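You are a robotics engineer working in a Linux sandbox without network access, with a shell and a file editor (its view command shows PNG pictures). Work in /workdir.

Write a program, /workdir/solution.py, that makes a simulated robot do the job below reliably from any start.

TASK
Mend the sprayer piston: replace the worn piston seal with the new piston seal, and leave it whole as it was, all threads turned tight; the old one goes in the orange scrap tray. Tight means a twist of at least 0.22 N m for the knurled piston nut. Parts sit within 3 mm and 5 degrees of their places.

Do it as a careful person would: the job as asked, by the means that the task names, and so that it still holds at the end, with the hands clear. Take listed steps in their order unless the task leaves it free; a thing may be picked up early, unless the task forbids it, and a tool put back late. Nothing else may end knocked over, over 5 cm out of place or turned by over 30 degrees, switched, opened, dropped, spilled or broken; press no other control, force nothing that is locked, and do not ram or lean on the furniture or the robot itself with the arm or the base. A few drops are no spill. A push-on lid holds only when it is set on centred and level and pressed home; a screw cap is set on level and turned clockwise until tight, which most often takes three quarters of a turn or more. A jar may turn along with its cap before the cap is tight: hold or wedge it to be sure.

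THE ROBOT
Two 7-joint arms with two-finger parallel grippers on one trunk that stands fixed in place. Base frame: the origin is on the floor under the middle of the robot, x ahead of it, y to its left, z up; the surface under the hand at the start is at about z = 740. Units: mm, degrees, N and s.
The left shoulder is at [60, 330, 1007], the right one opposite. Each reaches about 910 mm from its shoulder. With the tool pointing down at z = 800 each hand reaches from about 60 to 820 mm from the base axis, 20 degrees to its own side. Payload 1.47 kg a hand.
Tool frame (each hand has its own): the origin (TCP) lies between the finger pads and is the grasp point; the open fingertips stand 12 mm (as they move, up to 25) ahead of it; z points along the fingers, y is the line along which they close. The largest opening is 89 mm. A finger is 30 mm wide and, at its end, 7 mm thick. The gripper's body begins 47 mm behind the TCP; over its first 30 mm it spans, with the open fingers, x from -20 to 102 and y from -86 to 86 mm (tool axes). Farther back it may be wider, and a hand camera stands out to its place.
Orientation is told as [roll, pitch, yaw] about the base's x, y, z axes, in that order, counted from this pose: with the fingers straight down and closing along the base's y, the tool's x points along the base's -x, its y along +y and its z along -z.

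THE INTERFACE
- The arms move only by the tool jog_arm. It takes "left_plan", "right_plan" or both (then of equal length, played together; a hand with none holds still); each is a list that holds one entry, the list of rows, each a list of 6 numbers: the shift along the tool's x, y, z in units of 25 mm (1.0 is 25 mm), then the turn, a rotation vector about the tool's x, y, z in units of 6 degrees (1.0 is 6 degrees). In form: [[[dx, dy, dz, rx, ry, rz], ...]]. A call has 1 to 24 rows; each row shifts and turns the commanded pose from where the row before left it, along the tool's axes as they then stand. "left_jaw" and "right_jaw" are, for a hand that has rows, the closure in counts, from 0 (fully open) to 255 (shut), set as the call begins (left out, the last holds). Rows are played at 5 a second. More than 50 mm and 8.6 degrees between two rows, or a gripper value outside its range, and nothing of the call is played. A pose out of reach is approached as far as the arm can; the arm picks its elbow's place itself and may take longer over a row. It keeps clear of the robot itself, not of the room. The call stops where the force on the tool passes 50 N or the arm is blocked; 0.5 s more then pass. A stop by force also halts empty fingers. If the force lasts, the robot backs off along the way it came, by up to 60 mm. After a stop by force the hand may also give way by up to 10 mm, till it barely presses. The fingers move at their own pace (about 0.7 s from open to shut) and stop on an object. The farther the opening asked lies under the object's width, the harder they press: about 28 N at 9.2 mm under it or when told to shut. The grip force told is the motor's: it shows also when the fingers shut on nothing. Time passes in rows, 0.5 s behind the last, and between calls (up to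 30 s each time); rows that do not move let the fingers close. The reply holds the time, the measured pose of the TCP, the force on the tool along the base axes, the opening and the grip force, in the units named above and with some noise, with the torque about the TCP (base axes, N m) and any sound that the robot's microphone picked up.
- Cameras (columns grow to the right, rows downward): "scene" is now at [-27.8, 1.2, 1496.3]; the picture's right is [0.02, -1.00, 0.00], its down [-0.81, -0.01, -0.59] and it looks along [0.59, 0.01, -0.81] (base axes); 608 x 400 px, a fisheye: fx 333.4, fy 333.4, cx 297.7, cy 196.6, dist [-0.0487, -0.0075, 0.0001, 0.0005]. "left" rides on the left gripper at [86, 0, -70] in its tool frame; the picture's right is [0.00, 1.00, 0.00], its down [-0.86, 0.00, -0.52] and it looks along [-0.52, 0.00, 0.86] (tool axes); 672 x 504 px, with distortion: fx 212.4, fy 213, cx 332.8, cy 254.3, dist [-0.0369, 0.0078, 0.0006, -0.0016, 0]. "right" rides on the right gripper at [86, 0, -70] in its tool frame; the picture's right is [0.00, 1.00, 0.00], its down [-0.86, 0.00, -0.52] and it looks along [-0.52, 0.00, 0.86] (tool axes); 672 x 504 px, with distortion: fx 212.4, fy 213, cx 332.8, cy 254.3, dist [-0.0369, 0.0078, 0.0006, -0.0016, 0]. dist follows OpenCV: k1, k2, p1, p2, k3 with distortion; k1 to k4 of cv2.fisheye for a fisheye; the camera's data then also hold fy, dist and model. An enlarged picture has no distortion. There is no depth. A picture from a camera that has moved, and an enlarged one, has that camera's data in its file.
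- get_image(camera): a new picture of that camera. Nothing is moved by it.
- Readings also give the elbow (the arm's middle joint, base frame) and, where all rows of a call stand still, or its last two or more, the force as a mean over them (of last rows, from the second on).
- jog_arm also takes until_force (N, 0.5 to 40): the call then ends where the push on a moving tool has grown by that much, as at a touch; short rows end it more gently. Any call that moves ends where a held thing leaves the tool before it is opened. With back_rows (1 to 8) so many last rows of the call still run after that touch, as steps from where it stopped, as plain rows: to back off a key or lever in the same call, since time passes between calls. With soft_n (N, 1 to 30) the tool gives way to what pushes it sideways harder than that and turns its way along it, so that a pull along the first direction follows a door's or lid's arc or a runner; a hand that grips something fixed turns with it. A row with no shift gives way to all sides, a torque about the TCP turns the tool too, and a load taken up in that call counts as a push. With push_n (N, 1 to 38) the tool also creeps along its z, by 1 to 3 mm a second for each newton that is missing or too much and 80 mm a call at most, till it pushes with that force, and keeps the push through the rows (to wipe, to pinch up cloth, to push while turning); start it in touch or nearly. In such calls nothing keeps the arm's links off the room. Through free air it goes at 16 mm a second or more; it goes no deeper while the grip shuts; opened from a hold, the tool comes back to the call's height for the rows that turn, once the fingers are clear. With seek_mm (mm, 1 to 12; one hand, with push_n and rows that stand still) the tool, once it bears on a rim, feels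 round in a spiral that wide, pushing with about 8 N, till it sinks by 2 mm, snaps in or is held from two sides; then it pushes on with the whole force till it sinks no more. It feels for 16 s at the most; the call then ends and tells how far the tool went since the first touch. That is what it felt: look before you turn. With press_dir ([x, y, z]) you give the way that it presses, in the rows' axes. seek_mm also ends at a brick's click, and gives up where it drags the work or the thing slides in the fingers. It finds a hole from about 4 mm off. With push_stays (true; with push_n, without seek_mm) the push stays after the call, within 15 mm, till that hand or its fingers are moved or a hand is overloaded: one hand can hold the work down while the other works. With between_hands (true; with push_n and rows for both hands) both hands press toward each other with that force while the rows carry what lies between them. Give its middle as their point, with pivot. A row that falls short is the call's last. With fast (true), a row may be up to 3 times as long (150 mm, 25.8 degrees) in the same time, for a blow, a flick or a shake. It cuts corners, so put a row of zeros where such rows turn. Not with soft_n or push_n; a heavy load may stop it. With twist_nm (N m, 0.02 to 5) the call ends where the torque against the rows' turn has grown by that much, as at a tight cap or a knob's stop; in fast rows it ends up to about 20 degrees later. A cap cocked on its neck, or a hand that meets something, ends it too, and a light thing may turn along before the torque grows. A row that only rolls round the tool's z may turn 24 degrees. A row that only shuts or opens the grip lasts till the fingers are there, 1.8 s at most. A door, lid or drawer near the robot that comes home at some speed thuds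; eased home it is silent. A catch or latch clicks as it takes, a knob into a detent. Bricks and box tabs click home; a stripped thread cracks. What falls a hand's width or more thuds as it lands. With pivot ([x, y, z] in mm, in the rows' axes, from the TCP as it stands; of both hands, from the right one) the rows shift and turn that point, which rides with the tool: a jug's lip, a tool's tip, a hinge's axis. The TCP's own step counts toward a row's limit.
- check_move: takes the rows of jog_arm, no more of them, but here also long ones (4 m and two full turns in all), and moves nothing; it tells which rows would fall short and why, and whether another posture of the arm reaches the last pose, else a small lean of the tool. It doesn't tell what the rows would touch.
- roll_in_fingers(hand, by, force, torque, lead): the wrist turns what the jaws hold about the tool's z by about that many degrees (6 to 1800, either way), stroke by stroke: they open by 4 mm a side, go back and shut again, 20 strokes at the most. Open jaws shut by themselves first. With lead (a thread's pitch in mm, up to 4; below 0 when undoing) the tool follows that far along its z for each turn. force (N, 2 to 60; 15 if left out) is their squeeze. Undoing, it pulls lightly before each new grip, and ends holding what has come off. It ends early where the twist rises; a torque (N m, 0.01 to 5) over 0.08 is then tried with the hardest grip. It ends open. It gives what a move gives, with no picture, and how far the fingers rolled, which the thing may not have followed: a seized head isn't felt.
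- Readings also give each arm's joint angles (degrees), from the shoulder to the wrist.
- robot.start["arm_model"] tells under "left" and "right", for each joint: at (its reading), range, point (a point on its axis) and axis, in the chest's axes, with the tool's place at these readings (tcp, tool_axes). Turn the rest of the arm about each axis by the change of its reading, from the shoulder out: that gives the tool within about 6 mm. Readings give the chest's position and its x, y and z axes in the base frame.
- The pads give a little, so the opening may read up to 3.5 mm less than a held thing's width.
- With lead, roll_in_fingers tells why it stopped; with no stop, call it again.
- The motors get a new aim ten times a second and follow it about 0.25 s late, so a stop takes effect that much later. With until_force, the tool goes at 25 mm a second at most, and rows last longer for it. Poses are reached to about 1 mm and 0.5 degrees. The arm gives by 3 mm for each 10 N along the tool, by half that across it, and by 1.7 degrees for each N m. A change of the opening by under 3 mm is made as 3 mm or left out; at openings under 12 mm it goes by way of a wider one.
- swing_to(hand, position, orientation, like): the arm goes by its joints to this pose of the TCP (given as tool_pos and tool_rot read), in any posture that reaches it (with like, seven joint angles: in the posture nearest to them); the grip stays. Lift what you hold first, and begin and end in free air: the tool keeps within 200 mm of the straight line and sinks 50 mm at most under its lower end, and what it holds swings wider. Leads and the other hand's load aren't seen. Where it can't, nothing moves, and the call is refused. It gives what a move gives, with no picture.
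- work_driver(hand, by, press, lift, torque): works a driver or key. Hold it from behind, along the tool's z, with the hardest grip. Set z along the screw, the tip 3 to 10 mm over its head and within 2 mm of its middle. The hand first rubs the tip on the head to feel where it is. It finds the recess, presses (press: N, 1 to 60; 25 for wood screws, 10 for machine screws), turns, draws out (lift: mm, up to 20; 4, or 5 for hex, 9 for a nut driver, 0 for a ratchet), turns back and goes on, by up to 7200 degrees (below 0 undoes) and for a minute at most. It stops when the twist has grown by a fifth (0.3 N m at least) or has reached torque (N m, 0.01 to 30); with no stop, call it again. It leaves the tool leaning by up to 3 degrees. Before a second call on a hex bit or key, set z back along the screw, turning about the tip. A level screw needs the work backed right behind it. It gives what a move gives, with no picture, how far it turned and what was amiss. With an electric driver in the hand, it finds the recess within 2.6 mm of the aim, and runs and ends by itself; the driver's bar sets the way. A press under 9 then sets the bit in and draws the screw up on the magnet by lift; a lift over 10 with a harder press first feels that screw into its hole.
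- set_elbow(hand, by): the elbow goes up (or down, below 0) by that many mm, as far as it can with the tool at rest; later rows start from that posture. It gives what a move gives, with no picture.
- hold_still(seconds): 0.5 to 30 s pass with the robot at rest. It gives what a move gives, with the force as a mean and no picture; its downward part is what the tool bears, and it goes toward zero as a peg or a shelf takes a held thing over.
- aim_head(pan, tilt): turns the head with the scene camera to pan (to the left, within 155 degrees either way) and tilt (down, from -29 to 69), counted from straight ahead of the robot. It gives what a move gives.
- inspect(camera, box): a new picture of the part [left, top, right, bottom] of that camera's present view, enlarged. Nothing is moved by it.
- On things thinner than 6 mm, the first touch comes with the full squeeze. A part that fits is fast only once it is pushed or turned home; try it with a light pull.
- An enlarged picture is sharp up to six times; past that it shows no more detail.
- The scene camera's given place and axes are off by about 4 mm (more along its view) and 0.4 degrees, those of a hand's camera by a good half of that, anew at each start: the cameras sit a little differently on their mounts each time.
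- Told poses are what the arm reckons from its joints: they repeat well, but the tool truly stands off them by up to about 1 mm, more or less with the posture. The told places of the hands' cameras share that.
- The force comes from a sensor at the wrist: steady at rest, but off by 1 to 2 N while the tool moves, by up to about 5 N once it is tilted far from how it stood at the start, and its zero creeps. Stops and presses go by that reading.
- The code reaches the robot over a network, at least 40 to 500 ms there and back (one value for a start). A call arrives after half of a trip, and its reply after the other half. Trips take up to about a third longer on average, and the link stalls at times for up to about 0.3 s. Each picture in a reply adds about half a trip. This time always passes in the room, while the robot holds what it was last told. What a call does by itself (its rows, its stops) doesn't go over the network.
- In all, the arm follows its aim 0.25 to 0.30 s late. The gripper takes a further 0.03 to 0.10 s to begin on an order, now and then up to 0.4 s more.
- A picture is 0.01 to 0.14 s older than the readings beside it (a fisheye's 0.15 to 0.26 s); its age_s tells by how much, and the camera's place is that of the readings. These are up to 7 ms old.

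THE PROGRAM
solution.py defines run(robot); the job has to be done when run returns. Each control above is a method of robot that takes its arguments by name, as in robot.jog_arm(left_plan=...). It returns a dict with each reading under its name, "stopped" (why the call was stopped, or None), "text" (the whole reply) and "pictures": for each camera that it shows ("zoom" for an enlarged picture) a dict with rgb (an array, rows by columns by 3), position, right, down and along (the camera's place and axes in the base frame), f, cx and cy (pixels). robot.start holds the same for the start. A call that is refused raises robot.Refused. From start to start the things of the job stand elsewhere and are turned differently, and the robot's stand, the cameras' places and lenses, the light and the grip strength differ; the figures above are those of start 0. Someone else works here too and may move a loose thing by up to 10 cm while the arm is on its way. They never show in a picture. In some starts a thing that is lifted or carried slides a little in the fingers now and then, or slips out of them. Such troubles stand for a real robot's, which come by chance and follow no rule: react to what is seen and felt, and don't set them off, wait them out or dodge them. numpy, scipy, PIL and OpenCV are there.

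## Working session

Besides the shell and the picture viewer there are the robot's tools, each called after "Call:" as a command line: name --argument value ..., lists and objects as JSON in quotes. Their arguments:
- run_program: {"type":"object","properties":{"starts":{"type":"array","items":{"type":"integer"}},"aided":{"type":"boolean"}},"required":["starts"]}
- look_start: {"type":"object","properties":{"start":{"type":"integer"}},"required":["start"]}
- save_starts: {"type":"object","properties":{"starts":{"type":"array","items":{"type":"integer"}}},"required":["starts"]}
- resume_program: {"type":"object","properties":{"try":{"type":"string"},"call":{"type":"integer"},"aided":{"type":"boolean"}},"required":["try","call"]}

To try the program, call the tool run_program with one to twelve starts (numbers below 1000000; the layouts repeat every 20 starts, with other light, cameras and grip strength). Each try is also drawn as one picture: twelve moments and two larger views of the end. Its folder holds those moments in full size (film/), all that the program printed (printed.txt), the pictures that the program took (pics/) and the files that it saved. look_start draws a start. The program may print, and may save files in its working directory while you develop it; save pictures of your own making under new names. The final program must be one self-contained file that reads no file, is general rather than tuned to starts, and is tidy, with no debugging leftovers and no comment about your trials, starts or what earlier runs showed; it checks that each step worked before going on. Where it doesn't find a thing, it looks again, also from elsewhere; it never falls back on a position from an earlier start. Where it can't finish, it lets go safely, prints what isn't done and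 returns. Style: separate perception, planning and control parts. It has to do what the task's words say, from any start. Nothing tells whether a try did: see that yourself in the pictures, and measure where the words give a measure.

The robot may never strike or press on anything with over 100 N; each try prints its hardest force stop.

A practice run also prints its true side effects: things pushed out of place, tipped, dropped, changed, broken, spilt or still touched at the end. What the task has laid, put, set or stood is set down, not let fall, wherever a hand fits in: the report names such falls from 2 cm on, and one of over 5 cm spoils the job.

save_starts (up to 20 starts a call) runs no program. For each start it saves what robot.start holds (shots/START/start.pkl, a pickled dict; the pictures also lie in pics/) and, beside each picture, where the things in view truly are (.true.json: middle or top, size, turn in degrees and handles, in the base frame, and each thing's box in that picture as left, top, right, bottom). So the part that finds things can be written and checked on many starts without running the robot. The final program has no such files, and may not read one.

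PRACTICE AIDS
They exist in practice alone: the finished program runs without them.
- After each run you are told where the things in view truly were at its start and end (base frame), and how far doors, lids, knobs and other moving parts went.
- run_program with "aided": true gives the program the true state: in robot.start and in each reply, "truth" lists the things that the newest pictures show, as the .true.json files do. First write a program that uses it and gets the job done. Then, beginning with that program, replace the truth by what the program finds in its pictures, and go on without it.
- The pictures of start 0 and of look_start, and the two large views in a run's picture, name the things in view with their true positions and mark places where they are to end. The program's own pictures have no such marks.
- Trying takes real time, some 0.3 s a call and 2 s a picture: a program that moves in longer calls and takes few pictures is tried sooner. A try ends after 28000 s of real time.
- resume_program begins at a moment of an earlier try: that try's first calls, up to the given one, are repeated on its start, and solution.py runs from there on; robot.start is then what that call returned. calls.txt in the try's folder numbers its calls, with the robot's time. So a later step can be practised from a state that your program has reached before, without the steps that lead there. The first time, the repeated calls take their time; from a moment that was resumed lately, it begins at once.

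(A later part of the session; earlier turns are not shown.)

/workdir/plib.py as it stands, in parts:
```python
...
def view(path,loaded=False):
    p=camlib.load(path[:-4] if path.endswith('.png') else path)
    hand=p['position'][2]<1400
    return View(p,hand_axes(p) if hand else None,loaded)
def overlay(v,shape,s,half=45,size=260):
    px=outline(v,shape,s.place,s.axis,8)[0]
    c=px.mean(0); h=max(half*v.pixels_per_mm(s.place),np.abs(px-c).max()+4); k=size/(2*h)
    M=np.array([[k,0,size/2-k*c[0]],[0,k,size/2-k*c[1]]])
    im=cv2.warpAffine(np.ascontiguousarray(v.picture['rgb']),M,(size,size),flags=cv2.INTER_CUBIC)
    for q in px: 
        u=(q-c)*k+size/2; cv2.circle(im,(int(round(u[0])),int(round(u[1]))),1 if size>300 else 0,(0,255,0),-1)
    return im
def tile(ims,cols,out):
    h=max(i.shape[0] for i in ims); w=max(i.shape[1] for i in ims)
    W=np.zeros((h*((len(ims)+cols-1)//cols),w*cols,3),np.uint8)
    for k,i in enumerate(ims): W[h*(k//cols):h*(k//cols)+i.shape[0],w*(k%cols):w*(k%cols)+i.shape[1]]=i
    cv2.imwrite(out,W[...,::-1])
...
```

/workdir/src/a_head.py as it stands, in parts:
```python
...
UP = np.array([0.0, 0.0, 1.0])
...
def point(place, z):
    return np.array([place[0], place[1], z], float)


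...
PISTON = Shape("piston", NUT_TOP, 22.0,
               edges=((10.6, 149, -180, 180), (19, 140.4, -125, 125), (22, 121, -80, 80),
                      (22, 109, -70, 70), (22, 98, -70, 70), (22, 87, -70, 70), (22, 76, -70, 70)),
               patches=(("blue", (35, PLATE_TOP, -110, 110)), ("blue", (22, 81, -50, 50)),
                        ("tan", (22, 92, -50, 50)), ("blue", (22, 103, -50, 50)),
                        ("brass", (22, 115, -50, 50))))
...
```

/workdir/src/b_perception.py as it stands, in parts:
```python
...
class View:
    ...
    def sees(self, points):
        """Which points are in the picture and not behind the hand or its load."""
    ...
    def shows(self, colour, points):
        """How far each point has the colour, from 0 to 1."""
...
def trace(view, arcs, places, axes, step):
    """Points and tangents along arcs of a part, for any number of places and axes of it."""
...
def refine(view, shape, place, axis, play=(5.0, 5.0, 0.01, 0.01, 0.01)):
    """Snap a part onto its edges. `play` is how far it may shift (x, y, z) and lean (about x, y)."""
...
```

Call:
run_program --starts '[40,41,44,49,52,55,58,47]' --aided true

```text
start 40: the program ran to its end; ended at 73 s after 30 calls; force stops 0; side effects: none; picture: runs/011_start40/film.png
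truly, at the start (base frame, mm): new piston seal middle [328.0, 33.0, 747.0], turned -145.0 degrees; blue packing ring middle [490.0, 70.0, 821.0], turned -90.0 degrees; leather packing ring middle [490.0, 70.0, 832.0], turned -90.0 degrees; blue packing ring middle [490.0, 70.0, 843.0], turned -90.0 degrees; brass gland middle [490.0, 70.0, 855.0], turned -90.0 degrees; knurled piston nut middle [490.0, 70.0, 875.0], turned -90.0 degrees; worn piston seal middle [490.0, 70.0, 809.0], turned -90.0 degrees; scrap top [495.0, -100.0, 744.0], turned 176.0 degrees; arm cover middle [380.0, 456.0, 757.0], turned -90.0 degrees; flange cover middle [427.0, 485.0, 755.0], turned -90.0 degrees; door buffer middle [330.0, 485.0, 752.0], turned -90.0 degrees; orange scrap tray middle [495.0, -100.0, 752.0], turned 176.0 degrees; yellow taped hinge middle [535.0, 485.0, 766.0], turned -90.0 degrees; hinge damper middle [377.0, 514.0, 762.0], turned -90.0 degrees; fittings board middle [455.0, 485.0, 752.0], turned -90.0 degrees; leaflet middle [751.0, 176.0, 873.0], turned -88.0 degrees
truly, at the end (base frame, mm): new piston seal middle [328.0, 33.0, 747.0], turned -145.0 degrees; blue packing ring middle [490.0, 70.0, 821.0], turned -90.0 degrees; leather packing ring middle [490.0, 70.0, 832.0], turned -90.0 degrees; blue packing ring middle [490.0, 70.0, 843.0], turned -90.0 degrees; brass gland middle [490.0, 70.0, 855.0], turned -90.0 degrees; knurled piston nut middle [490.0, 70.0, 875.0], turned -90.0 degrees; worn piston seal middle [490.0, 70.0, 809.0], turned -90.0 degrees; scrap top [495.0, -100.0, 744.0], turned 176.0 degrees; arm cover middle [380.0, 456.0, 757.0], turned -90.0 degrees; hinge damper middle [377.0, 514.0, 762.0], turned -90.0 degrees; white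 sample box inner wall middle [425.0, -439.0, 741.0], turned to 0.0 degrees (shut 90.0, open 0.0); white sample box right front ear middle [320.0, -491.0, 741.0], turned to -0.0 degrees (shut 90.0, open 0.0); flange cover middle [427.0, 485.0, 755.0], turned -90.0 degrees; white sample box wall top middle [425.0, -466.0, 741.0], turned to -0.0 degrees (shut 90.0, open 0.0); white sample box front wall middle [425.0, -493.0, 741.0], turned to -0.0 degrees (shut 90.0, open 0.0); fittings board middle [455.0, 485.0, 752.0], turned -90.0 degrees
truly, parts that move: white sample box inner wall turns from 90 (shut) to 0 (open) degrees: 0 at the start, 0 to 0 on the way, 0 at the end; white sample box right front ear turns from 90 (shut) to 0 (open) degrees: -0 at the start, -0 to -0 on the way, -0 at the end; white sample box wall top turns from 90 (shut) to 0 (open) degrees: -0 at the start, -0 to -0 on the way, -0 at the end; white sample box front wall turns from 90 (shut) to 0 (open) degrees: -0 at the start, -0 to -0 on the way, -0 at the end; white sample box right side turns from 90 (shut) to 0 (open) degrees: 0 at the start, 0 to 0 on the way, 0 at the end
Stopped: the piston is nowhere to be seen within reach. Not done: find the piston, the new seal and the tray; take the nut off; take the brass gland off; take the blue packing ring off; take the leather packing ring off; take the blue packing ring off; lay the worn seal in the scrap tray; put the new piston seal on; put the blue packing ring on; put the leather packing ring on; put the blue packing ring on; put the brass gland on; start the nut on its thread; turn the nut tight; check the finished piston.

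start 41: the program ran to its end; ended at 505 s after 235 calls; force stops 0; side effects: none; picture: runs/011_start41/film.png
truly, at the start (base frame, mm): new piston seal middle [541.0, 1.0, 747.0], turned -131.0 degrees; blue packing ring middle [540.0, 120.0, 821.0], turned -90.0 degrees; leather packing ring middle [540.0, 120.0, 832.0], turned -90.0 degrees; blue packing ring middle [540.0, 120.0, 843.0], turned -90.0 degrees; brass gland middle [540.0, 120.0, 855.0], turned -90.0 degrees; knurled piston nut middle [540.0, 120.0, 875.0], turned -90.0 degrees; worn piston seal middle [540.0, 120.0, 809.0], turned -90.0 degrees; scrap top [616.0, -138.0, 744.0], turned 171.0 degrees; orange scrap tray middle [616.0, -138.0, 752.0], turned 171.0 degrees
truly, at the end (base frame, mm): new piston seal middle [541.0, 1.0, 747.0], turned -131.0 degrees; blue packing ring middle [445.0, -22.0, 745.0], turned -107.0 degrees; leather packing ring middle [389.0, 257.0, 745.0], turned -78.0 degrees; blue packing ring middle [503.0, 250.0, 745.0], turned -76.0 degrees; brass gland middle [419.0, 61.0, 746.0], turned -102.0 degrees; knurled piston nut middle [409.0, 146.0, 754.0], turned -63.0 degrees; worn piston seal middle [361.0, -3.0, 747.0], turned -127.0 degrees; scrap top [616.0, -138.0, 744.0], turned 171.0 degrees; white sample box right front ear middle [370.0, -441.0, 741.0], turned to -0.0 degrees (shut 90.0, open 0.0); white sample box inner wall middle [475.0, -390.0, 741.0], turned to 0.0 degrees (shut 90.0, open 0.0); white sample box wall top middle [475.0, -416.0, 741.0], turned to -0.0 degrees (shut 90.0, open 0.0); arm cover middle [430.0, 506.0, 757.0], turned -90.0 degrees; door buffer middle [380.0, 535.0, 752.0], turned -90.0 degrees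; white sample box front wall middle [475.0, -443.0, 741.0], turned to -0.0 degrees (shut 90.0, open 0.0); white sample box right side middle [370.0, -548.0, 741.0], turned to 0.0 degrees (shut 90.0, open 0.0); hinge damper middle [427.0, 564.0, 762.0], turned -90.0 degrees
truly, parts that move: white sample box right front ear turns from 90 (shut) to 0 (open) degrees: -0 at the start, -0 to -0 on the way, -0 at the end; white sample box inner wall turns from 90 (shut) to 0 (open) degrees: 0 at the start, 0 to 0 on the way, 0 at the end; white sample box wall top turns from 90 (shut) to 0 (open) degrees: -0 at the start, -0 to -0 on the way, -0 at the end; white sample box front wall turns from 90 (shut) to 0 (open) degrees: -0 at the start, -0 to -0 on the way, -0 at the end; white sample box right side turns from 90 (shut) to 0 (open) degrees: 0 at the start, 0 to 0 on the way, 0 at the end; white sample box left front ear turns from 90 (shut) to 0 (open) degrees: -0 at the start, -0 to -0 on the way, -0 at the end
Stopped: the worn piston seal could not be put in its place. Not done: lay the worn seal in the scrap tray; put the new piston seal on; put the blue packing ring on; put the leather packing ring on; put the blue packing ring on; put the brass gland on; start the nut on its thread; turn the nut tight; check the finished piston.

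start 44: the program ran to its end; ended at 79 s after 30 calls; force stops 0; side effects: none; picture: runs/011_start44/film.png
truly, at the start (base frame, mm): new piston seal middle [640.0, -1.0, 747.0], turned 136.0 degrees; blue packing ring middle [540.0, 20.0, 821.0], turned -90.0 degrees; leather packing ring middle [540.0, 20.0, 832.0], turned -90.0 degrees; blue packing ring middle [540.0, 20.0, 843.0], turned -90.0 degrees; brass gland middle [540.0, 20.0, 855.0], turned -90.0 degrees; knurled piston nut middle [540.0, 20.0, 875.0], turned -90.0 degrees; worn piston seal middle [540.0, 20.0, 809.0], turned -90.0 degrees; scrap top [569.0, -156.0, 744.0], turned 69.0 degrees; orange scrap tray middle [569.0, -156.0, 752.0], turned 69.0 degrees; white sample box inner wall middle [475.0, -489.0, 741.0], turned to 0.0 degrees (shut 90.0, open 0.0)
truly, at the end (base frame, mm): new piston seal middle [640.0, -1.0, 747.0], turned 136.0 degrees; blue packing ring middle [540.0, 20.0, 821.0], turned -90.0 degrees; leather packing ring middle [540.0, 20.0, 832.0], turned -90.0 degrees; blue packing ring middle [540.0, 20.0, 843.0], turned -90.0 degrees; brass gland middle [540.0, 20.0, 855.0], turned -90.0 degrees; knurled piston nut middle [540.0, 20.0, 875.0], turned -90.0 degrees; worn piston seal middle [540.0, 20.0, 809.0], turned -90.0 degrees; scrap top [569.0, -156.0, 744.0], turned 69.0 degrees; arm cover middle [430.0, 406.0, 757.0], turned -90.0 degrees; hinge damper middle [427.0, 464.0, 762.0], turned -90.0 degrees; flange cover middle [477.0, 435.0, 755.0], turned -90.0 degrees; white sample box right front ear middle [370.0, -541.0, 741.0], turned to -0.0 degrees (shut 90.0, open 0.0); fittings board middle [505.0, 435.0, 752.0], turned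 -90.0 degrees; white sample box inner wall middle [475.0, -489.0, 741.0], turned to 0.0 degrees (shut 90.0, open 0.0); white sample box wall top middle [475.0, -516.0, 741.0], turned to -0.0 degrees (shut 90.0, open 0.0); yellow taped hinge middle [585.0, 435.0, 766.0], turned -90.0 degrees
truly, parts that move: white sample box inner wall turns from 90 (shut) to 0 (open) degrees: 0 at the start, 0 to 0 on the way, 0 at the end; white sample box right front ear turns from 90 (shut) to 0 (open) degrees: -0 at the start, -0 to -0 on the way, -0 at the end; white sample box wall top turns from 90 (shut) to 0 (open) degrees: -0 at the start, -0 to -0 on the way, -0 at the end; white sample box front wall turns from 90 (shut) to 0 (open) degrees: -0 at the start, -0 to -0 on the way, -0 at the end
Stopped: the piston is nowhere to be seen within reach. Not done: find the piston, the new seal and the tray; take the nut off; take the brass gland off; take the blue packing ring off; take the leather packing ring off; take the blue packing ring off; lay the worn seal in the scrap tray; put the new piston seal on; put the blue packing ring on; put the leather packing ring on; put the blue packing ring on; put the brass gland on; start the nut on its thread; turn the nut tight; check the finished piston.

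start 49: the program crashed; ended at 474 s after 226 calls; force stops 0; side effects: none; picture: runs/011_start49/film.png
truly, at the start (base frame, mm): new piston seal middle [491.0, -51.0, 747.0], turned 125.0 degrees; blue packing ring middle [640.0, 70.0, 821.0], turned -90.0 degrees; leather packing ring middle [640.0, 70.0, 832.0], turned -90.0 degrees; blue packing ring middle [640.0, 70.0, 843.0], turned -90.0 degrees; brass gland middle [640.0, 70.0, 855.0], turned -90.0 degrees; knurled piston nut middle [640.0, 70.0, 875.0], turned -90.0 degrees; worn piston seal middle [640.0, 70.0, 809.0], turned -90.0 degrees; scrap top [505.0, -188.0, 744.0], turned -6.0 degrees; green cupboard door middle [575.0, 770.0, 761.0], turned -90.0 degrees; hinge damper middle [527.0, 514.0, 762.0], turned -90.0 degrees; door buffer middle [480.0, 485.0, 752.0], turned -90.0 degrees; orange scrap tray middle [505.0, -188.0, 752.0], turned -6.0 degrees; flange cover middle [577.0, 485.0, 755.0], turned -90.0 degrees; arm cover middle [530.0, 456.0, 757.0], turned -90.0 degrees; fittings board middle [605.0, 485.0, 752.0], turned -90.0 degrees; yellow taped hinge middle [685.0, 485.0, 766.0], turned -90.0 degrees
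truly, at the end (base frame, mm): new piston seal middle [640.0, 70.0, 809.0], turned 143.0 degrees; blue packing ring middle [640.0, 70.0, 821.0], turned -89.0 degrees; leather packing ring middle [640.0, 70.0, 832.0], turned -89.0 degrees; blue packing ring middle [640.0, 70.0, 843.0], turned -89.0 degrees; brass gland middle [603.0, 199.0, 746.0], turned -78.0 degrees; knurled piston nut middle [508.0, 98.0, 754.0], turned -65.0 degrees; worn piston seal middle [508.0, -186.0, 751.0], turned -80.0 degrees; scrap top [505.0, -188.0, 744.0], turned -6.0 degrees; leaflet middle [852.0, 97.0, 873.0], turned -75.0 degrees; arm cover middle [530.0, 456.0, 757.0], turned -90.0 degrees; yellow taped hinge middle [685.0, 485.0, 766.0], turned -90.0 degrees; flange cover middle [577.0, 485.0, 755.0], turned -90.0 degrees; fittings board middle [605.0, 485.0, 752.0], turned -90.0 degrees; orange scrap tray middle [505.0, -188.0, 752.0], turned -6.0 degrees; door buffer middle [480.0, 485.0, 752.0], turned -90.0 degrees; hinge damper middle [527.0, 514.0, 762.0], turned -90.0 degrees
truly, parts that move: white sample box right front ear turns from 90 (shut) to 0 (open) degrees: -0 at the start, -0 to -0 on the way, -0 at the end; white sample box inner wall turns from 90 (shut) to 0 (open) degrees: 0 at the start, 0 to 0 on the way, 0 at the end; white sample box wall top turns from 90 (shut) to 0 (open) degrees: -0 at the start, -0 to -0 on the way, -0 at the end; white sample box front wall turns from 90 (shut) to 0 (open) degrees: -0 at the start, -0 to -0 on the way, -0 at the end; white sample box left front ear turns from 90 (shut) to 0 (open) degrees: -0 at the start, -0 to -0 on the way, -0 at the end; white sample box right side turns from 90 (shut) to 0 (open) degrees: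 0 at the start, 0 to 0 on the way, 0 at the end
):
  File "solution.py", line 894, in carry
    if attempt(part):
       ~~~~~~~^^^^^^
  File "solution.py", line 1006, in attempt
    arm.travel(self.foot, easy_yaw(arm.side, self.foot))
    ~~~~~~~~~~^^^^^^^^^^^^^^^^^^^^^^^^^^^^^^^^^^^^^^^^^^
  File "solution.py", line 573, in travel
    self.move(point(place, height), yaw, rows)
    ~~~~~~~~~^^^^^^^^^^^^^^^^^^^^^^^^^^^^^^^^^
  File "solution.py", line 561, in move
    done = self.play([*rows, *self.rows_to(position, yaw)])
  File "solution.py", line 552, in play
    raise Slipped
<run_path>.Slipped

During handling of the above exception, another exception occurred:

Traceback (most recent call last):
  File "solution.py", line 1169, in run
    _run(_Spy(robot)); log('END real',_time.time()-_T0)
    ~~~~^^^^^^^^^^^^^
  File "solution.py", line 1115, in run
    action(*arguments)
    ~~~~~~^^^^^^^^^^^^
  File "solution.py", line 1014, in fit
    self.carry(part, attempt)
    ~~~~~~~~~~^^^^^^^^^^^^^^^
  File "solution.py", line 897, in carry
    self.find_dropped(part)
    ~~~~~~~~~~~~~~~~~^^^^^^
  File "solution.py", line 911, in find_dropped
    self.search(part)
    ~~~~~~~~~~~^^^^^^
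  File "solution.py", line 757, in search
    place = self.sight(view, part, self.foot, 380)
  File "solution.py", line 747, in sight
    in_tray = find(view, part.shape, point(self.tray.centre, self.foot[2] + TRAY_FLOOR), 45)
  File "solution.py", line 1155, in wrapped
    r=f(*a,**k); log('   >>',attr,show(r,*a)); return r
  File "solution.py", line 271, in find
    likely[likely] = colour_score(view, shape, places[likely], UP) > 0.5
                     ~~~~~~~~~~~~^^^^^^^^^^^^^^^^^^^^^^^^^^^^^^^^^
  File "solution.py", line 236, in colour_score
    shares.append((view.shows(colour, points) * view.sees(points)).mean(axis=-1))
                   ~~~~~~~~~~^^^^^^^^^^^^^^^^
  File "solution.py", line 172, in shows
    return self.read(self.cache[colour], self.project(points))
           ~~~~~~~~~^^^^^^^^^^^^^^^^^^^^^^^^^^^^^^^^^^^^^^^^^^
  File "solution.py", line 162, in read
    values = cv2.remap(image, padded, None, cv2.INTER_LINEAR, borderMode=cv2.BORDER_REPLICATE)
cv2.error: OpenCV(4.12.0) /io/opencv/modules/imgproc/src/imgwarp.cpp:1703: error: (-215:Assertion failed) !_map1.empty() in function 'remap'

start 52: the program ran to its end; ended at 636 s after 281 calls; force stops 0; side effects: none; picture: runs/011_start52/film.png
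truly, at the start (base frame, mm): new piston seal middle [566.0, -19.0, 747.0], turned 73.0 degrees; blue packing ring middle [640.0, 20.0, 821.0], turned -90.0 degrees; leather packing ring middle [640.0, 20.0, 832.0], turned -90.0 degrees; blue packing ring middle [640.0, 20.0, 843.0], turned -90.0 degrees; brass gland middle [640.0, 20.0, 855.0], turned -90.0 degrees; knurled piston nut middle [640.0, 20.0, 875.0], turned -90.0 degrees; worn piston seal middle [640.0, 20.0, 809.0], turned -90.0 degrees; scrap top [636.0, -203.0, 744.0], turned -59.0 degrees; orange scrap tray middle [636.0, -203.0, 752.0], turned -59.0 degrees
truly, at the end (base frame, mm): new piston seal middle [640.0, 20.0, 809.0], turned 115.0 degrees; blue packing ring middle [640.0, 20.0, 821.0], turned -85.0 degrees; leather packing ring middle [640.0, 20.0, 832.0], turned -91.0 degrees; blue packing ring middle [640.0, 20.0, 843.0], turned -91.0 degrees; brass gland middle [640.0, 20.0, 855.0], turned -92.0 degrees; knurled piston nut middle [640.0, 20.0, 875.0], turned 134.0 degrees; worn piston seal middle [632.0, -206.0, 751.0], turned 169.0 degrees; scrap top [636.0, -203.0, 744.0], turned -59.0 degrees; door buffer middle [480.0, 435.0, 752.0], turned -90.0 degrees; arm cover middle [530.0, 406.0, 757.0], turned -90.0 degrees; hinge damper middle [527.0, 464.0, 762.0], turned -90.0 degrees; white sample box right front ear middle [470.0, -541.0, 741.0], turned to -0.0 degrees (shut 90.0, open 0.0); flange cover middle [577.0, 435.0, 755.0], turned -90.0 degrees
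truly, parts that move: white sample box right front ear turns from 90 (shut) to 0 (open) degrees: -0 at the start, -0 to -0 on the way, -0 at the end; white sample box inner wall turns from 90 (shut) to 0 (open) degrees: 0 at the start, 0 to 0 on the way, 0 at the end; white sample box wall top turns from 90 (shut) to 0 (open) degrees: -0 at the start, -0 to -0 on the way, -0 at the end; white sample box left front ear turns from 90 (shut) to 0 (open) degrees: -0 at the start, -0 to -0 on the way, -0 at the end; white sample box front wall turns from 90 (shut) to 0 (open) degrees: -0 at the start, -0 to -0 on the way, -0 at the end
The piston is whole on its new seal, the nut is tight and the worn seal is in the scrap tray.

start 55: the program ran to its end; ended at 431 s after 230 calls; force stops 0; side effects: none; picture: runs/011_start55/film.png
truly, at the start (base frame, mm): new piston seal middle [698.0, 107.0, 747.0], turned 6.0 degrees; blue packing ring middle [590.0, 120.0, 821.0], turned -90.0 degrees; leather packing ring middle [590.0, 120.0, 832.0], turned -90.0 degrees; blue packing ring middle [590.0, 120.0, 843.0], turned -90.0 degrees; brass gland middle [590.0, 120.0, 855.0], turned -90.0 degrees; knurled piston nut middle [590.0, 120.0, 875.0], turned -90.0 degrees; worn piston seal middle [590.0, 120.0, 809.0], turned -90.0 degrees; scrap top [543.0, -66.0, 744.0], turned -79.0 degrees; arm cover middle [480.0, 506.0, 757.0], turned -90.0 degrees; orange scrap tray middle [543.0, -66.0, 752.0], turned -79.0 degrees; door buffer middle [430.0, 535.0, 752.0], turned -90.0 degrees
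truly, at the end (base frame, mm): new piston seal middle [698.0, 107.0, 747.0], turned 6.0 degrees; blue packing ring middle [481.0, 294.0, 745.0], turned -71.0 degrees; leather packing ring middle [426.0, 226.0, 745.0], turned -82.0 degrees; blue packing ring middle [554.0, 250.0, 745.0], turned -76.0 degrees; brass gland middle [469.0, 61.0, 746.0], turned -100.0 degrees; knurled piston nut middle [457.0, 146.0, 754.0], turned -63.0 degrees; worn piston seal middle [609.0, 318.0, 747.0], turned -35.0 degrees; scrap top [543.0, -66.0, 744.0], turned -79.0 degrees; white sample box right front ear middle [420.0, -441.0, 741.0], turned to -0.0 degrees (shut 90.0, open 0.0); door buffer middle [430.0, 535.0, 752.0], turned -90.0 degrees; arm cover middle [480.0, 506.0, 757.0], turned -90.0 degrees; white sample box inner wall middle [525.0, -390.0, 741.0], turned to 0.0 degrees (shut 90.0, open 0.0); white sample box wall top middle [525.0, -416.0, 741.0], turned to -0.0 degrees (shut 90.0, open 0.0); white sample box front wall middle [525.0, -443.0, 741.0], turned to -0.0 degrees (shut 90.0, open 0.0); white sample box right side middle [420.0, -548.0, 741.0], turned to 0.0 degrees (shut 90.0, open 0.0); hinge damper middle [477.0, 564.0, 762.0], turned -90.0 degrees
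truly, parts that move: white sample box right front ear turns from 90 (shut) to 0 (open) degrees: -0 at the start, -0 to -0 on the way, -0 at the end; white sample box inner wall turns from 90 (shut) to 0 (open) degrees: 0 at the start, 0 to 0 on the way, 0 at the end; white sample box wall top turns from 90 (shut) to 0 (open) degrees: -0 at the start, -0 to -0 on the way, -0 at the end; white sample box front wall turns from 90 (shut) to 0 (open) degrees: -0 at the start, -0 to -0 on the way, -0 at the end; white sample box right side turns from 90 (shut) to 0 (open) degrees: 0 at the start, 0 to 0 on the way, 0 at the end
Stopped: the worn piston seal could not be put in its place. Not done: lay the worn seal in the scrap tray; put the new piston seal on; put the blue packing ring on; put the leather packing ring on; put the blue packing ring on; put the brass gland on; start the nut on its thread; turn the nut tight; check the finished piston.

start 58: the program crashed; ended at 302 s after 141 calls; force stops 0; side effects: none; picture: runs/011_start58/film.png
truly, at the start (base frame, mm): new piston seal middle [580.0, -201.0, 747.0], turned 62.0 degrees; blue packing ring middle [690.0, 70.0, 821.0], turned -90.0 degrees; leather packing ring middle [690.0, 70.0, 832.0], turned -90.0 degrees; blue packing ring middle [690.0, 70.0, 843.0], turned -90.0 degrees; brass gland middle [690.0, 70.0, 855.0], turned -90.0 degrees; knurled piston nut middle [690.0, 70.0, 875.0], turned -90.0 degrees; worn piston seal middle [690.0, 70.0, 809.0], turned -90.0 degrees; scrap top [736.0, -143.0, 744.0], turned -123.0 degrees; hinge damper middle [577.0, 514.0, 762.0], turned -90.0 degrees; door buffer middle [530.0, 485.0, 752.0], turned -90.0 degrees; green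 cupboard door middle [625.0, 770.0, 761.0], turned -90.0 degrees; arm cover middle [580.0, 456.0, 757.0], turned -90.0 degrees; flange cover middle [627.0, 485.0, 755.0], turned -90.0 degrees; fittings board middle [655.0, 485.0, 752.0], turned -90.0 degrees
truly, at the end (base frame, mm): new piston seal middle [580.0, -201.0, 747.0], turned 62.0 degrees; blue packing ring middle [566.0, 250.0, 745.0], turned -76.0 degrees; leather packing ring middle [523.0, 176.0, 745.0], turned -86.0 degrees; blue packing ring middle [644.0, 212.0, 745.0], turned -78.0 degrees; brass gland middle [564.0, 12.0, 746.0], turned -99.0 degrees; knurled piston nut middle [557.0, 98.0, 754.0], turned -63.0 degrees; worn piston seal middle [591.0, -67.0, 747.0], turned -113.0 degrees; scrap top [736.0, -143.0, 744.0], turned -123.0 degrees; orange scrap tray middle [736.0, -143.0, 752.0], turned -123.0 degrees; leaflet middle [868.0, 199.0, 873.0], turned -88.0 degrees; white sample box inner wall middle [625.0, -439.0, 741.0], turned to 0.0 degrees (shut 90.0, open 0.0); white sample box wall top middle [625.0, -466.0, 741.0], turned to -0.0 degrees (shut 90.0, open 0.0); sprayer pump barrel middle [1004.0, -207.0, 815.0], turned -60.0 degrees; door buffer middle [530.0, 485.0, 752.0], turned -90.0 degrees; white sample box front wall middle [625.0, -493.0, 741.0], turned to -0.0 degrees (shut 90.0, open 0.0); white sample box right front ear middle [520.0, -491.0, 741.0], turned to -0.0 degrees (shut 90.0, open 0.0)
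truly, parts that move: white sample box right front ear turns from 90 (shut) to 0 (open) degrees: -0 at the start, -0 to -0 on the way, -0 at the end; white sample box inner wall turns from 90 (shut) to 0 (open) degrees: 0 at the start, 0 to 0 on the way, 0 at the end; white sample box wall top turns from 90 (shut) to 0 (open) degrees: -0 at the start, -0 to -0 on the way, -0 at the end; white sample box front wall turns from 90 (shut) to 0 (open) degrees: -0 at the start, -0 to -0 on the way, -0 at the end; white sample box left front ear turns from 90 (shut) to 0 (open) degrees: -0 at the start, -0 to -0 on the way, -0 at the end
Traceback (most recent call last):
  File "solution.py", line 1169, in run
    _run(_Spy(robot)); log('END real',_time.time()-_T0)
    ~~~~^^^^^^^^^^^^^
  File "solution.py", line 1115, in run
    action(*arguments)
    ~~~~~~^^^^^^^^^^^^
  File "solution.py", line 942, in scrap
    self.carry(part, attempt)
    ~~~~~~~~~~^^^^^^^^^^^^^^^
  File "solution.py", line 894, in carry
    if attempt(part):
       ~~~~~~~^^^^^^
  File "solution.py", line 927, in attempt
    arm = self.take(part, side)
  File "solution.py", line 887, in take
    self.pick(part, side)
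    ~~~~~~~~~^^^^^^^^^^^^
  File "solution.py", line 837, in pick
    place = self.sight(arm.look(), part, part.place, 120)
  File "solution.py", line 747, in sight
    in_tray = find(view, part.shape, point(self.tray.centre, self.foot[2] + TRAY_FLOOR), 45)
  File "solution.py", line 1155, in wrapped
    r=f(*a,**k); log('   >>',attr,show(r,*a)); return r
  File "solution.py", line 271, in find
    likely[likely] = colour_score(view, shape, places[likely], UP) > 0.5
                     ~~~~~~~~~~~~^^^^^^^^^^^^^^^^^^^^^^^^^^^^^^^^^
  File "solution.py", line 236, in colour_score
    shares.append((view.shows(colour, points) * view.sees(points)).mean(axis=-1))
                   ~~~~~~~~~~^^^^^^^^^^^^^^^^
  File "solution.py", line 172, in shows
    return self.read(self.cache[colour], self.project(points))
           ~~~~~~~~~^^^^^^^^^^^^^^^^^^^^^^^^^^^^^^^^^^^^^^^^^^
  File "solution.py", line 162, in read
    values = cv2.remap(image, padded, None, cv2.INTER_LINEAR, borderMode=cv2.BORDER_REPLICATE)
cv2.error: OpenCV(4.12.0) /io/opencv/modules/imgproc/src/imgwarp.cpp:1703: error: (-215:Assertion failed) !_map1.empty() in function 'remap'

start 47: the program ran to its end; ended at 443 s after 237 calls; force stops 0; side effects: none; picture: runs/011_start47/film.png
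truly, at the start (base frame, mm): new piston seal middle [412.0, 7.0, 747.0], turned -158.0 degrees; blue packing ring middle [540.0, -30.0, 821.0], turned -90.0 degrees; leather packing ring middle [540.0, -30.0, 832.0], turned -90.0 degrees; blue packing ring middle [540.0, -30.0, 843.0], turned -90.0 degrees; brass gland middle [540.0, -30.0, 855.0], turned -90.0 degrees; knurled piston nut middle [540.0, -30.0, 875.0], turned -90.0 degrees; worn piston seal middle [540.0, -30.0, 809.0], turned -90.0 degrees; scrap top [524.0, -185.0, 744.0], turned 24.0 degrees; orange scrap tray middle [524.0, -185.0, 752.0], turned 24.0 degrees; arm cover middle [430.0, 356.0, 757.0], turned -90.0 degrees
truly, at the end (base frame, mm): new piston seal middle [540.0, -30.0, 809.0], turned -161.0 degrees; blue packing ring middle [540.0, -30.0, 821.0], turned -90.0 degrees; leather packing ring middle [540.0, -30.0, 832.0], turned -91.0 degrees; blue packing ring middle [540.0, -30.0, 843.0], turned -95.0 degrees; brass gland middle [540.0, -30.0, 855.0], turned -90.0 degrees; knurled piston nut middle [503.0, 102.0, 754.0], turned -62.0 degrees; worn piston seal middle [520.0, -184.0, 751.0], turned -41.0 degrees; scrap top [524.0, -185.0, 744.0], turned 24.0 degrees; door buffer middle [380.0, 385.0, 752.0], turned -90.0 degrees; arm cover middle [430.0, 356.0, 757.0], turned -90.0 degrees; hinge damper middle [427.0, 414.0, 762.0], turned -90.0 degrees; flange cover middle [477.0, 385.0, 755.0], turned -90.0 degrees; fittings board middle [505.0, 385.0, 752.0], turned -90.0 degrees; yellow taped hinge middle [585.0, 385.0, 766.0], turned -90.0 degrees; orange scrap tray middle [524.0, -185.0, 752.0], turned 24.0 degrees; white sample box inner wall middle [475.0, -539.0,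 741.0], turned to 0.0 degrees (shut 90.0, open 0.0)
truly, parts that move: white sample box inner wall turns from 90 (shut) to 0 (open) degrees: 0 at the start, 0 to 0 on the way, 0 at the end; white sample box right front ear turns from 90 (shut) to 0 (open) degrees: -0 at the start, -0 to -0 on the way, -0 at the end; white sample box wall top turns from 90 (shut) to 0 (open) degrees: -0 at the start, -0 to -0 on the way, -0 at the end; white sample box front wall turns from 90 (shut) to 0 (open) degrees: -0 at the start, -0 to -0 on the way, -0 at the end; white sample box left front ear turns from 90 (shut) to 0 (open) degrees: -0 at the start, -0 to -0 on the way, -0 at the end
Stopped: the knurled piston nut could not be picked up. Not done: start the nut on its thread; turn the nut tight; check the finished piston.
```

```bash
cd /workdir; cat runs/011_start40/log.txt | cut -c1-260 | head -30; echo; cat runs/011_start44/log.txt | cut -c1-260 | head -16
```

```text
1 2.2 survey/unwind l [310.0, 329.9, 1099.6] [-0.1, 0.0, 70.2] F [0.0, -0.2, -0.1] Tz 0.0 w 88.8 0.1 j 13 -102 position=[310.0, 330.0, 1100.0] orientation=[0, 0, 70.0] 
2 4.1 survey/unwind r [310.0, -330.5, 1100.1] [0.0, 0.3, -70.1] F [-0.2, -0.3, -0.1] Tz 0.0 w 88.8 0.1 j 14 -102 position=[310.0, -330.0, 1100.0] orientation=[0, 0, -70.0] 
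3 5.6 aim_head None survey/head_views
4 None inspect scene survey/head_views
      TRUE new p[328, 33, 747] t0 blue [490, 70, 821] t0 leath[490, 70, 832] t0 blue [490, 70, 843] t0 brass[490, 70, 855] t0 knurl[490, 70, 875] t0 worn [490, 70, 809] t0
   >> find ['piston', '[493.4  65.9 740. ] e0.87 c1.00 tilt0.0']
5 10.9 measure_piston/travel/move l [492.2, 65.9, 945.4] [0.2, -0.1, 38.6] F [0.1, -0.1, 0.0] Tz 0.0 w 60.0 0.0 j 28 -109 
6 None get_image left survey/measure_piston/look
      TRUE new p[328, 33, 747] t0 blue [490, 70, 821] t0 leath[490, 70, 832] t0 blue [490, 70, 843] t0 brass[490, 70, 855] t0 knurl[490, 70, 875] t0 worn [490, 70, 809] t0 orang[495, -100, 752] t0
   >> find ['piston', '[492.2  68.9 740. ] e0.72 c0.80 tilt0.0']
7 17.8 measure_piston/travel/move l [491.3, 67.8, 946.0] [-0.1, 0.0, -141.4] F [-0.3, 0.1, -0.2] Tz 0.0 w 60.0 0.0 j 36 69 
8 None get_image left survey/measure_piston/look
      TRUE new p[328, 33, 747] t0 blue [490, 70, 821] t0 leath[490, 70, 832] t0 blue [490, 70, 843] t0 brass[490, 70, 855] t0 knurl[490, 70, 875] t0 worn [490, 70, 809] t0 orang[495, -100, 752] t0
   >> find ['piston']
   >> measure_piston (False, None)
9 23.1 rest/travel/move l [309.5, 329.4, 1100.9] [-0.1, 0.2, 70.0] F [0.3, 0.1, -0.1] Tz 0.0 w 60.0 0.1 j 48 -82 
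10 24.6 aim_head None survey/head_views
11 None inspect scene survey/head_views
      TRUE new p[328, 33, 747] t0 blue [490, 70, 821] t0 leath[490, 70, 832] t0 blue [490, 70, 843] t0 brass[490, 70, 855] t0 knurl[490, 70, 875] t0 worn [490, 70, 809] t0
   >> find ['piston', '[493.6  66.4 740. ] e0.88 c1.00 tilt0.0']
12 28.2 measure_piston/travel/move l [492.6, 66.1, 945.5] [0.5, 0.1, 38.8] F [0.4, -0.3, 0.4] Tz 0.0 w 60.0 0.0 j 68 -115 
13 None get_image left survey/measure_piston/look
      TRUE new p[328, 33, 747] t0 blue [490, 70, 821] t0 leath[490, 70, 832] t0 blue [490, 70, 843] t0 brass[490, 70, 855] t0 knurl[490, 70, 875] t0 worn [490, 70, 809] t0 orang[495, -100, 752] t0
   >> find ['piston', '[492.3  69.4 740. ] e0.74 c0.79 tilt0.0']
14 34.2 measure_piston/travel/move l [491.3, 67.5, 945.6] [0.0, 0.1, -140.9] F [0.1, -0.2, -0.3] Tz 0.0 w 60.0 0.1 j 91 58 
15 None get_image left survey/measure_piston/look
      TRUE new p[328, 33, 747] t0 blue [490, 70, 821] t0 leath[490, 70, 832] t0 blue [490, 70, 843] t0 brass[490, 70, 855] t0 knurl[490, 70, 875] t0 worn [490, 70, 809] t0 orang[495, -100, 752] t0
   >> find ['piston']
   >> measure_piston (False, None)
16 39.5 rest/travel/move l [309.3, 328.2, 1101.4] [0.0, -0.2, 70.0] F [-0.1, 0.0, -0.1] Tz 0.0 w 60.0 0.0 j 90 -51 

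1 1.8 survey/unwind l [309.1, 330.3, 1099.7] [-0.1, -0.1, 70.0] F [-0.2, 0.0, 0.1] Tz 0.0 w 88.9 0.1 j 14 -102 position=[310.0, 330.0, 1100.0] orientation=[0, 0, 70.0] 
2 4.3 survey/unwind r [310.3, -329.5, 1099.9] [0.0, 0.0, -69.9] F [0.1, 0.0, 0.1] Tz 0.0 w 88.9 0.0 j 14 -102 position=[310.0, -330.0, 1100.0] orientation=[0, 0, -70.0] 
3 5.9 aim_head None survey/head_views
4 None inspect scene survey/head_views
      TRUE new p[640, -1, 747] t0 blue [540, 20, 821] t0 leath[540, 20, 832] t0 blue [540, 20, 843] t0 brass[540, 20, 855] t0 knurl[540, 20, 875] t0 worn [540, 20, 809] t0
   >> find ['piston', '[549.8  18.9 740. ] e0.91 c1.00 tilt0.0']
5 11.6 measure_piston/travel/move l [550.5, 19.8, 945.6] [-0.2, 0.1, 37.6] F [0.1, 0.0, 0.1] Tz -0.01 w 60.0 0.0 j 28 -109 
6 None get_image left survey/measure_piston/look
      TRUE new p[640, -1, 747] t0 blue [540, 20, 821] t0 leath[540, 20, 832] t0 blue [540, 20, 843] t0 brass[540, 20, 855] t0 knurl[540, 20, 875] t0 worn [540, 20, 809] t0 orang[569, -156, 752] t0
   >> find ['piston', '[539.4  20.3 740. ] e0.71 c0.67 tilt0.0']
7 18.7 measure_piston/travel/move l [539.8, 20.2, 945.0] [0.2, 0.0, -142.4] F [0.3, 0.0, 0.0] Tz 0.0 w 60.0 0.1 j 49 65 
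8 None get_image left survey/measure_piston/look
      TRUE new p[640, -1, 747] t0 blue [540, 20, 821] t0 leath[540, 20, 832] t0 blue [540, 20, 843] t0 brass[540, 20, 855] t0 knurl[540, 20, 875] t0 worn [540, 20, 809] t0 orang[569, -156, 752] t0
   >> find ['piston']
   >> measure_piston (False, None)
9 24.1 rest/travel/move l [310.0, 329.9, 1100.4] [-0.1, 0.0, 70.0] F [-0.3, -0.6, -0.6] Tz 0.0 w 60.0 0.1 j 53 -78 
```

```bash
cd /workdir && grep -v TRUE runs/011_start55/log.txt | cut -c1-230 | awk '/scrap/{f=1} f' | head -60
```

```text
112 237.3 scrap/move l [543.2, -67.4, 929.0] [0.0, 0.3, 35.6] F [-0.3, 0.1, -0.2] Tz 0.01 w 42.8 25.4 j 46 -108 
113 None get_image left scrap/look
   >> find_tray Tray(centre=array([539.40532913, -70.00141864]), yaw=100, score=0.8451499342918396)
114 239.3 scrap/move l [542.9, -67.5, 849.2] [0.3, 0.1, 35.6] F [0.1, 0.1, -0.1] Tz 0.0 w 42.8 25.5 j 47 -109 
115 None get_image left scrap/look
   >> find_tray None
116 242.7 park/travel/move l [607.9, 313.5, 928.9] [0.3, -0.1, 68.4] F [-0.3, 0.1, -0.5] Tz 0.0 w 42.8 25.3 j 24 -115 
117 None get_image left scrap/park/look
   >> is_bare True
118 244.0 park/lay_down/move l [607.9, 313.4, 824.6] [0.2, 0.0, 68.4] F [-0.3, 0.1, -0.2] Tz 0.0 w 42.8 25.2 j 23 -119 
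119 246.4 park/lay_down/feel l [607.1, 313.3, 782.9] [0.3, -0.1, 68.4] F [-0.3, 0.3, 0.0] Tz 0.01 w 42.8 25.2 j 22 -120 until=5.0 
120 248.5 park/lay_down/feel l [607.7, 313.9, 771.6] [0.3, -0.1, 68.4] F [-0.4, 0.5, -0.2] Tz 0.0 w 42.8 24.8 j 21 -121 until=4 stopped in row 8 (left hand): the force on the tool changed by as much as was asked; the commanded pos
121 249.9 park/lay_down/release l [607.7, 313.9, 771.6] [0.3, -0.1, 68.4] F [-0.4, 0.4, -0.5] Tz 0.0 w 55.7 0.0 j 21 -121 
122 253.5 search_views/travel/move l [539.0, -70.5, 930.9] [0.1, 0.0, 30.0] F [0.1, 0.6, 0.2] Tz -0.01 w 56.0 0.2 j 45 -112 
123 None get_image left search_tray/search_views/look
   >> find_tray Tray(centre=array([539.40532913, -67.00141864]), yaw=100, score=0.9554640054702759)
124 257.0 pick/travel/move l [607.8, 313.2, 930.0] [-0.2, 0.2, 68.2] F [0.0, -0.1, 0.0] Tz 0.0 w 61.9 0.0 j 22 -116 
125 258.7 take/pick/move l [608.1, 314.3, 855.0] [-0.2, 0.3, 68.2] F [-0.2, 0.5, -0.3] Tz 0.0 w 61.6 0.0 j 22 -118 
126 None get_image left take/pick/look
   >> find ['worn pi', '[606.6 309.4 739.8] e0.73 c0.98 tilt0.0']
127 260.6 take/pick/move l [606.8, 309.5, 854.3] [-0.2, 0.2, 68.2] F [-0.1, 0.1, -0.8] Tz 0.01 w 61.9 0.2 j 23 -118 
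128 264.6 take/pick/feel l [606.3, 310.2, 771.0] [-0.2, 0.3, 68.2] F [-0.3, 0.0, 0.0] Tz 0.0 w 61.6 0.1 j 20 -121 until=5.0 
129 266.4 take/pick/grip l [606.3, 310.1, 771.0] [-0.2, 0.3, 68.2] F [-0.4, -0.2, 0.1] Tz 0.0 w 32.8 0.0 j 20 -121 
130 267.9 take/pick/release l [606.3, 310.1, 771.0] [-0.2, 0.3, 68.2] F [-0.3, -0.1, -0.1] Tz 0.0 w 61.9 0.1 j 20 -121 
131 269.8 pick/travel/move l [606.3, 309.8, 930.8] [-0.2, 0.2, 67.7] F [0.0, 0.2, 0.1] Tz 0.0 w 61.9 0.1 j 23 -116 
132 270.7 take/pick/move l [607.1, 309.5, 855.2] [-0.2, 0.2, 67.7] F [-0.2, 0.0, 0.3] Tz 0.0 w 61.9 0.1 j 21 -118 
133 None get_image left take/pick/look
   >> find ['worn pi', '[626.2 226.7 739.8] e0.72 c0.96 tilt0.0']
134 273.3 pick/travel/move l [625.9, 227.0, 931.0] [0.0, -0.1, 34.4] F [0.1, 0.1, 0.0] Tz 0.0 w 61.9 0.0 j 25 -140 
135 274.4 take/pick/move l [626.1, 226.6, 854.5] [0.1, 0.0, 34.5] F [0.0, 0.2, 0.0] Tz 0.01 w 61.6 0.0 j 23 -141 
136 None get_image left take/pick/look
   >> find ['worn pi', '[623.8 228.1 739.8] e0.72 c0.96 tilt0.0']
137 275.6 take/pick/move l [623.8, 228.2, 854.8] [0.0, 0.0, 34.5] F [0.0, 0.3, -0.1] Tz 0.0 w 61.9 0.2 j 23 -141 
138 279.5 take/pick/feel l [623.8, 227.7, 771.9] [0.0, 0.0, 34.5] F [-0.1, 0.5, -0.3] Tz 0.0 w 61.9 0.1 j 23 -143 until=5.0 
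139 281.1 take/pick/grip l [623.9, 227.7, 772.1] [0.0, 0.0, 34.5] F [0.2, 0.5, 0.2] Tz 0.0 w 43.1 25.6 j 23 -143 
140 284.1 travel/move l [539.9, -65.6, 931.4] [-0.2, 0.0, 35.5] F [0.3, 1.4, -0.2] Tz 0.0 w 43.1 26.2 j 46 -108 
141 284.9 scrap/move l [538.4, -66.4, 930.8] [-0.2, 0.1, 35.3] F [-0.1, 0.4, -0.3] Tz 0.0 w 43.1 26.1 j 46 -108 
142 None get_image left scrap/look
   >> find_tray Tray(centre=array([539.40532913, -70.00141864]), yaw=100, score=0.8289821743965149)
143 286.2 scrap/move l [538.4, -66.5, 850.5] [-0.2, 0.1, 35.3] F [-0.3, 0.2, -0.5] Tz 0.01 w 43.1 26.4 j 45 -108 
144 None get_image left scrap/look
   >> find_tray None
145 289.5 park/travel/move l [607.3, 314.2, 930.3] [-0.1, 0.1, 68.1] F [-0.2, -0.4, -0.3] Tz 0.01 w 43.1 26.3 j 23 -116 
146 None get_image left scrap/park/look
   >> is_bare True
147 290.8 park/lay_down/move l [608.5, 313.8, 826.0] [-0.2, 0.0, 68.1] F [0.4, 0.1, -0.5] Tz 0.01 w 43.1 26.2 j 23 -120 
148 293.1 park/lay_down/feel l [607.9, 314.1, 783.5] [0.0, 0.0, 68.1] F [-0.6, 0.1, -0.5] Tz 0.0 w 43.1 26.5 j 21 -121 until=5.0 
149 295.4 park/lay_down/feel l [608.5, 313.7, 772.4] [-0.1, 0.0, 68.1] F [-0.2, 0.5, 0.1] Tz 0.01 w 43.1 26.0 j 20 -121 until=4 stopped in row 9 (left hand): the force on the tool changed by as much as was asked; the commanded pos
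150 296.8 park/lay_down/release l [608.4, 313.7, 772.4] [-0.1, 0.0, 68.1] F [-0.1, 0.3, 0.0] Tz 0.01 w 56.0 0.1 j 20 -121 
151 300.4 search_views/travel/move l [539.7, -69.8, 930.8] [0.3, -0.1, 30.1] F [0.1, 0.1, -0.2] Tz 0.0 w 56.0 0.0 j 44 -112 
152 None get_image left search_tray/search_views/look
   >> find_tray Tray(centre=array([539.40532913, -70.00141864]), yaw=100, score=0.9567274451255798)
153 303.1 pick/travel/move l [607.9, 314.0, 930.4] [-0.1, 0.1, 68.4] F [-0.2, -0.3, 0.1] Tz 0.01 w 61.9 0.0 j 23 -116 
154 304.2 take/pick/move l [606.8, 314.2, 853.9] [0.1, -0.1, 68.5] F [0.0, 0.2, -0.1] Tz 0.0 w 61.9 0.1 j 21 -117 
155 None get_image left take/pick/look
   >> find ['worn pi', '[609.3 312.7 739.8] e0.72 c0.96 tilt0.0']
156 305.3 take/pick/move l [609.3, 313.1, 854.5] [0.0, -0.1, 68.5] F [-0.3, 0.4, -0.1] Tz 0.01 w 61.9 0.1 j 21 -117 
157 309.2 take/pick/feel l [608.9, 313.4, 771.0] [0.0, -0.1, 68.5] F [0.3, 0.2, -0.3] Tz 0.0 w 61.9 0.1 j 20 -120 until=5.0 
158 311.0 take/pick/grip l [609.0, 313.4, 771.1] [0.0, -0.1, 68.5] F [0.3, 0.4, 0.1] Tz 0.0 w 42.8 27.3 j 20 -120 
159 314.7 travel/move l [539.5, -69.9, 930.2] [-0.3, 0.1, 35.1] F [-0.1, 0.6, -0.4] Tz 0.01 w 42.8 27.0 j 44 -107 
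```

```bash
cd /workdir && ls runs/011_start40/pics | head -20; ls runs/011_start55/pics | tr '\n' ' '; echo; cat > t7.py <<'E'
from plib import *
ims=[]
for f,S in (('runs/011_start40/pics/006_left',(490,70)),('runs/011_start40/pics/008_left',(490,70)),('runs/011_start44/pics/006_left',(540,20)),('runs/011_start44/pics/008_left',(540,20))):
    v=view(f); s=refine(v,PISTON,point(S,740),UP); print(s)
    print([ (c,round(float((v.shows(c,trace(v,[a],s.place,UP,30)[0])).mean()),2), round(float(v.sees(trace(v,[a],s.place,UP,30)[0]).mean()),2)) for c,a in PISTON.patches])
    ims.append(overlay(v,PISTON,s,70,420))
tile(ims,4,'v/a.png')
E
python3 t7.py
```

```text
000_left.json
000_left.png
000_right.json
000_right.png
000_scene.json
000_scene.png
005_zoom.json
005_zoom.png
008_left.json
008_left.png
011_left.json
011_left.png
015_zoom.json
015_zoom.png
018_left.json
018_left.png
021_left.json
021_left.png
025_zoom.json
025_zoom.png
000_left.json 000_left.png 000_right.json 000_right.png 000_scene.json 000_scene.png 004_zoom.json 004_zoom.png 007_left.json 007_left.png 010_left.json 010_left.png 054_left.json 054_left.png 070_zoom.json 070_zoom.png 073_left.json 073_left.png 087_zoom.json 087_zoom.png 089_left.json 089_left.png 104_zoom.json 104_zoom.png 106_left.json 106_left.png 121_zoom.json 121_zoom.png 123_left.json 123_left.png 138_zoom.json 138_zoom.png 142_left.json 142_left.png 144_left.json 144_left.png 146_left.json 146_left.png 153_left.json 153_left.png 156_left.json 156_left.png 164_left.json 164_left.png 167_left.json 167_left.png 174_left.json 174_left.png 176_left.json 176_left.png 178_left.json 178_left.png 185_left.json 185_left.png 188_left.json 188_left.png 195_left.json 195_left.png 197_left.json 197_left.png 199_left.json 199_left.png 206_left.json 206_left.png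 209_left.json 209_left.png 216_left.json 216_left.png 218_left.json 218_left.png 220_left.json 220_left.png 226_left.json 226_left.png 230_left.json 230_left.png 236_left.json 236_left.png 238_left.json 238_left.png 240_left.json 240_left.png 247_left.json 247_left.png 250_left.json 250_left.png 257_left.json 257_left.png 259_left.json 259_left.png 261_left.json 261_left.png 267_left.json 267_left.png Traceback (most recent call last):
  File "/workdir/t7.py", line 4, in <module>
    v=view(f); s=refine(v,PISTON,point(S,740),UP); print(s)
  File "/workdir/plib.py", line 8, in view
    p=camlib.load(path[:-4] if path.endswith('.png') else path)
  File "/workdir/camlib.py", line 4, in load
    p=json.load(open(path+'.json')); p={k:(np.array(v,float) if isinstance(v,list) else v) for k,v in p.items()}
                ~~~~^^^^^^^^^^^^^^
FileNotFoundError: [Errno 2] No such file or directory: 'runs/011_start40/pics/006_left.json'
```

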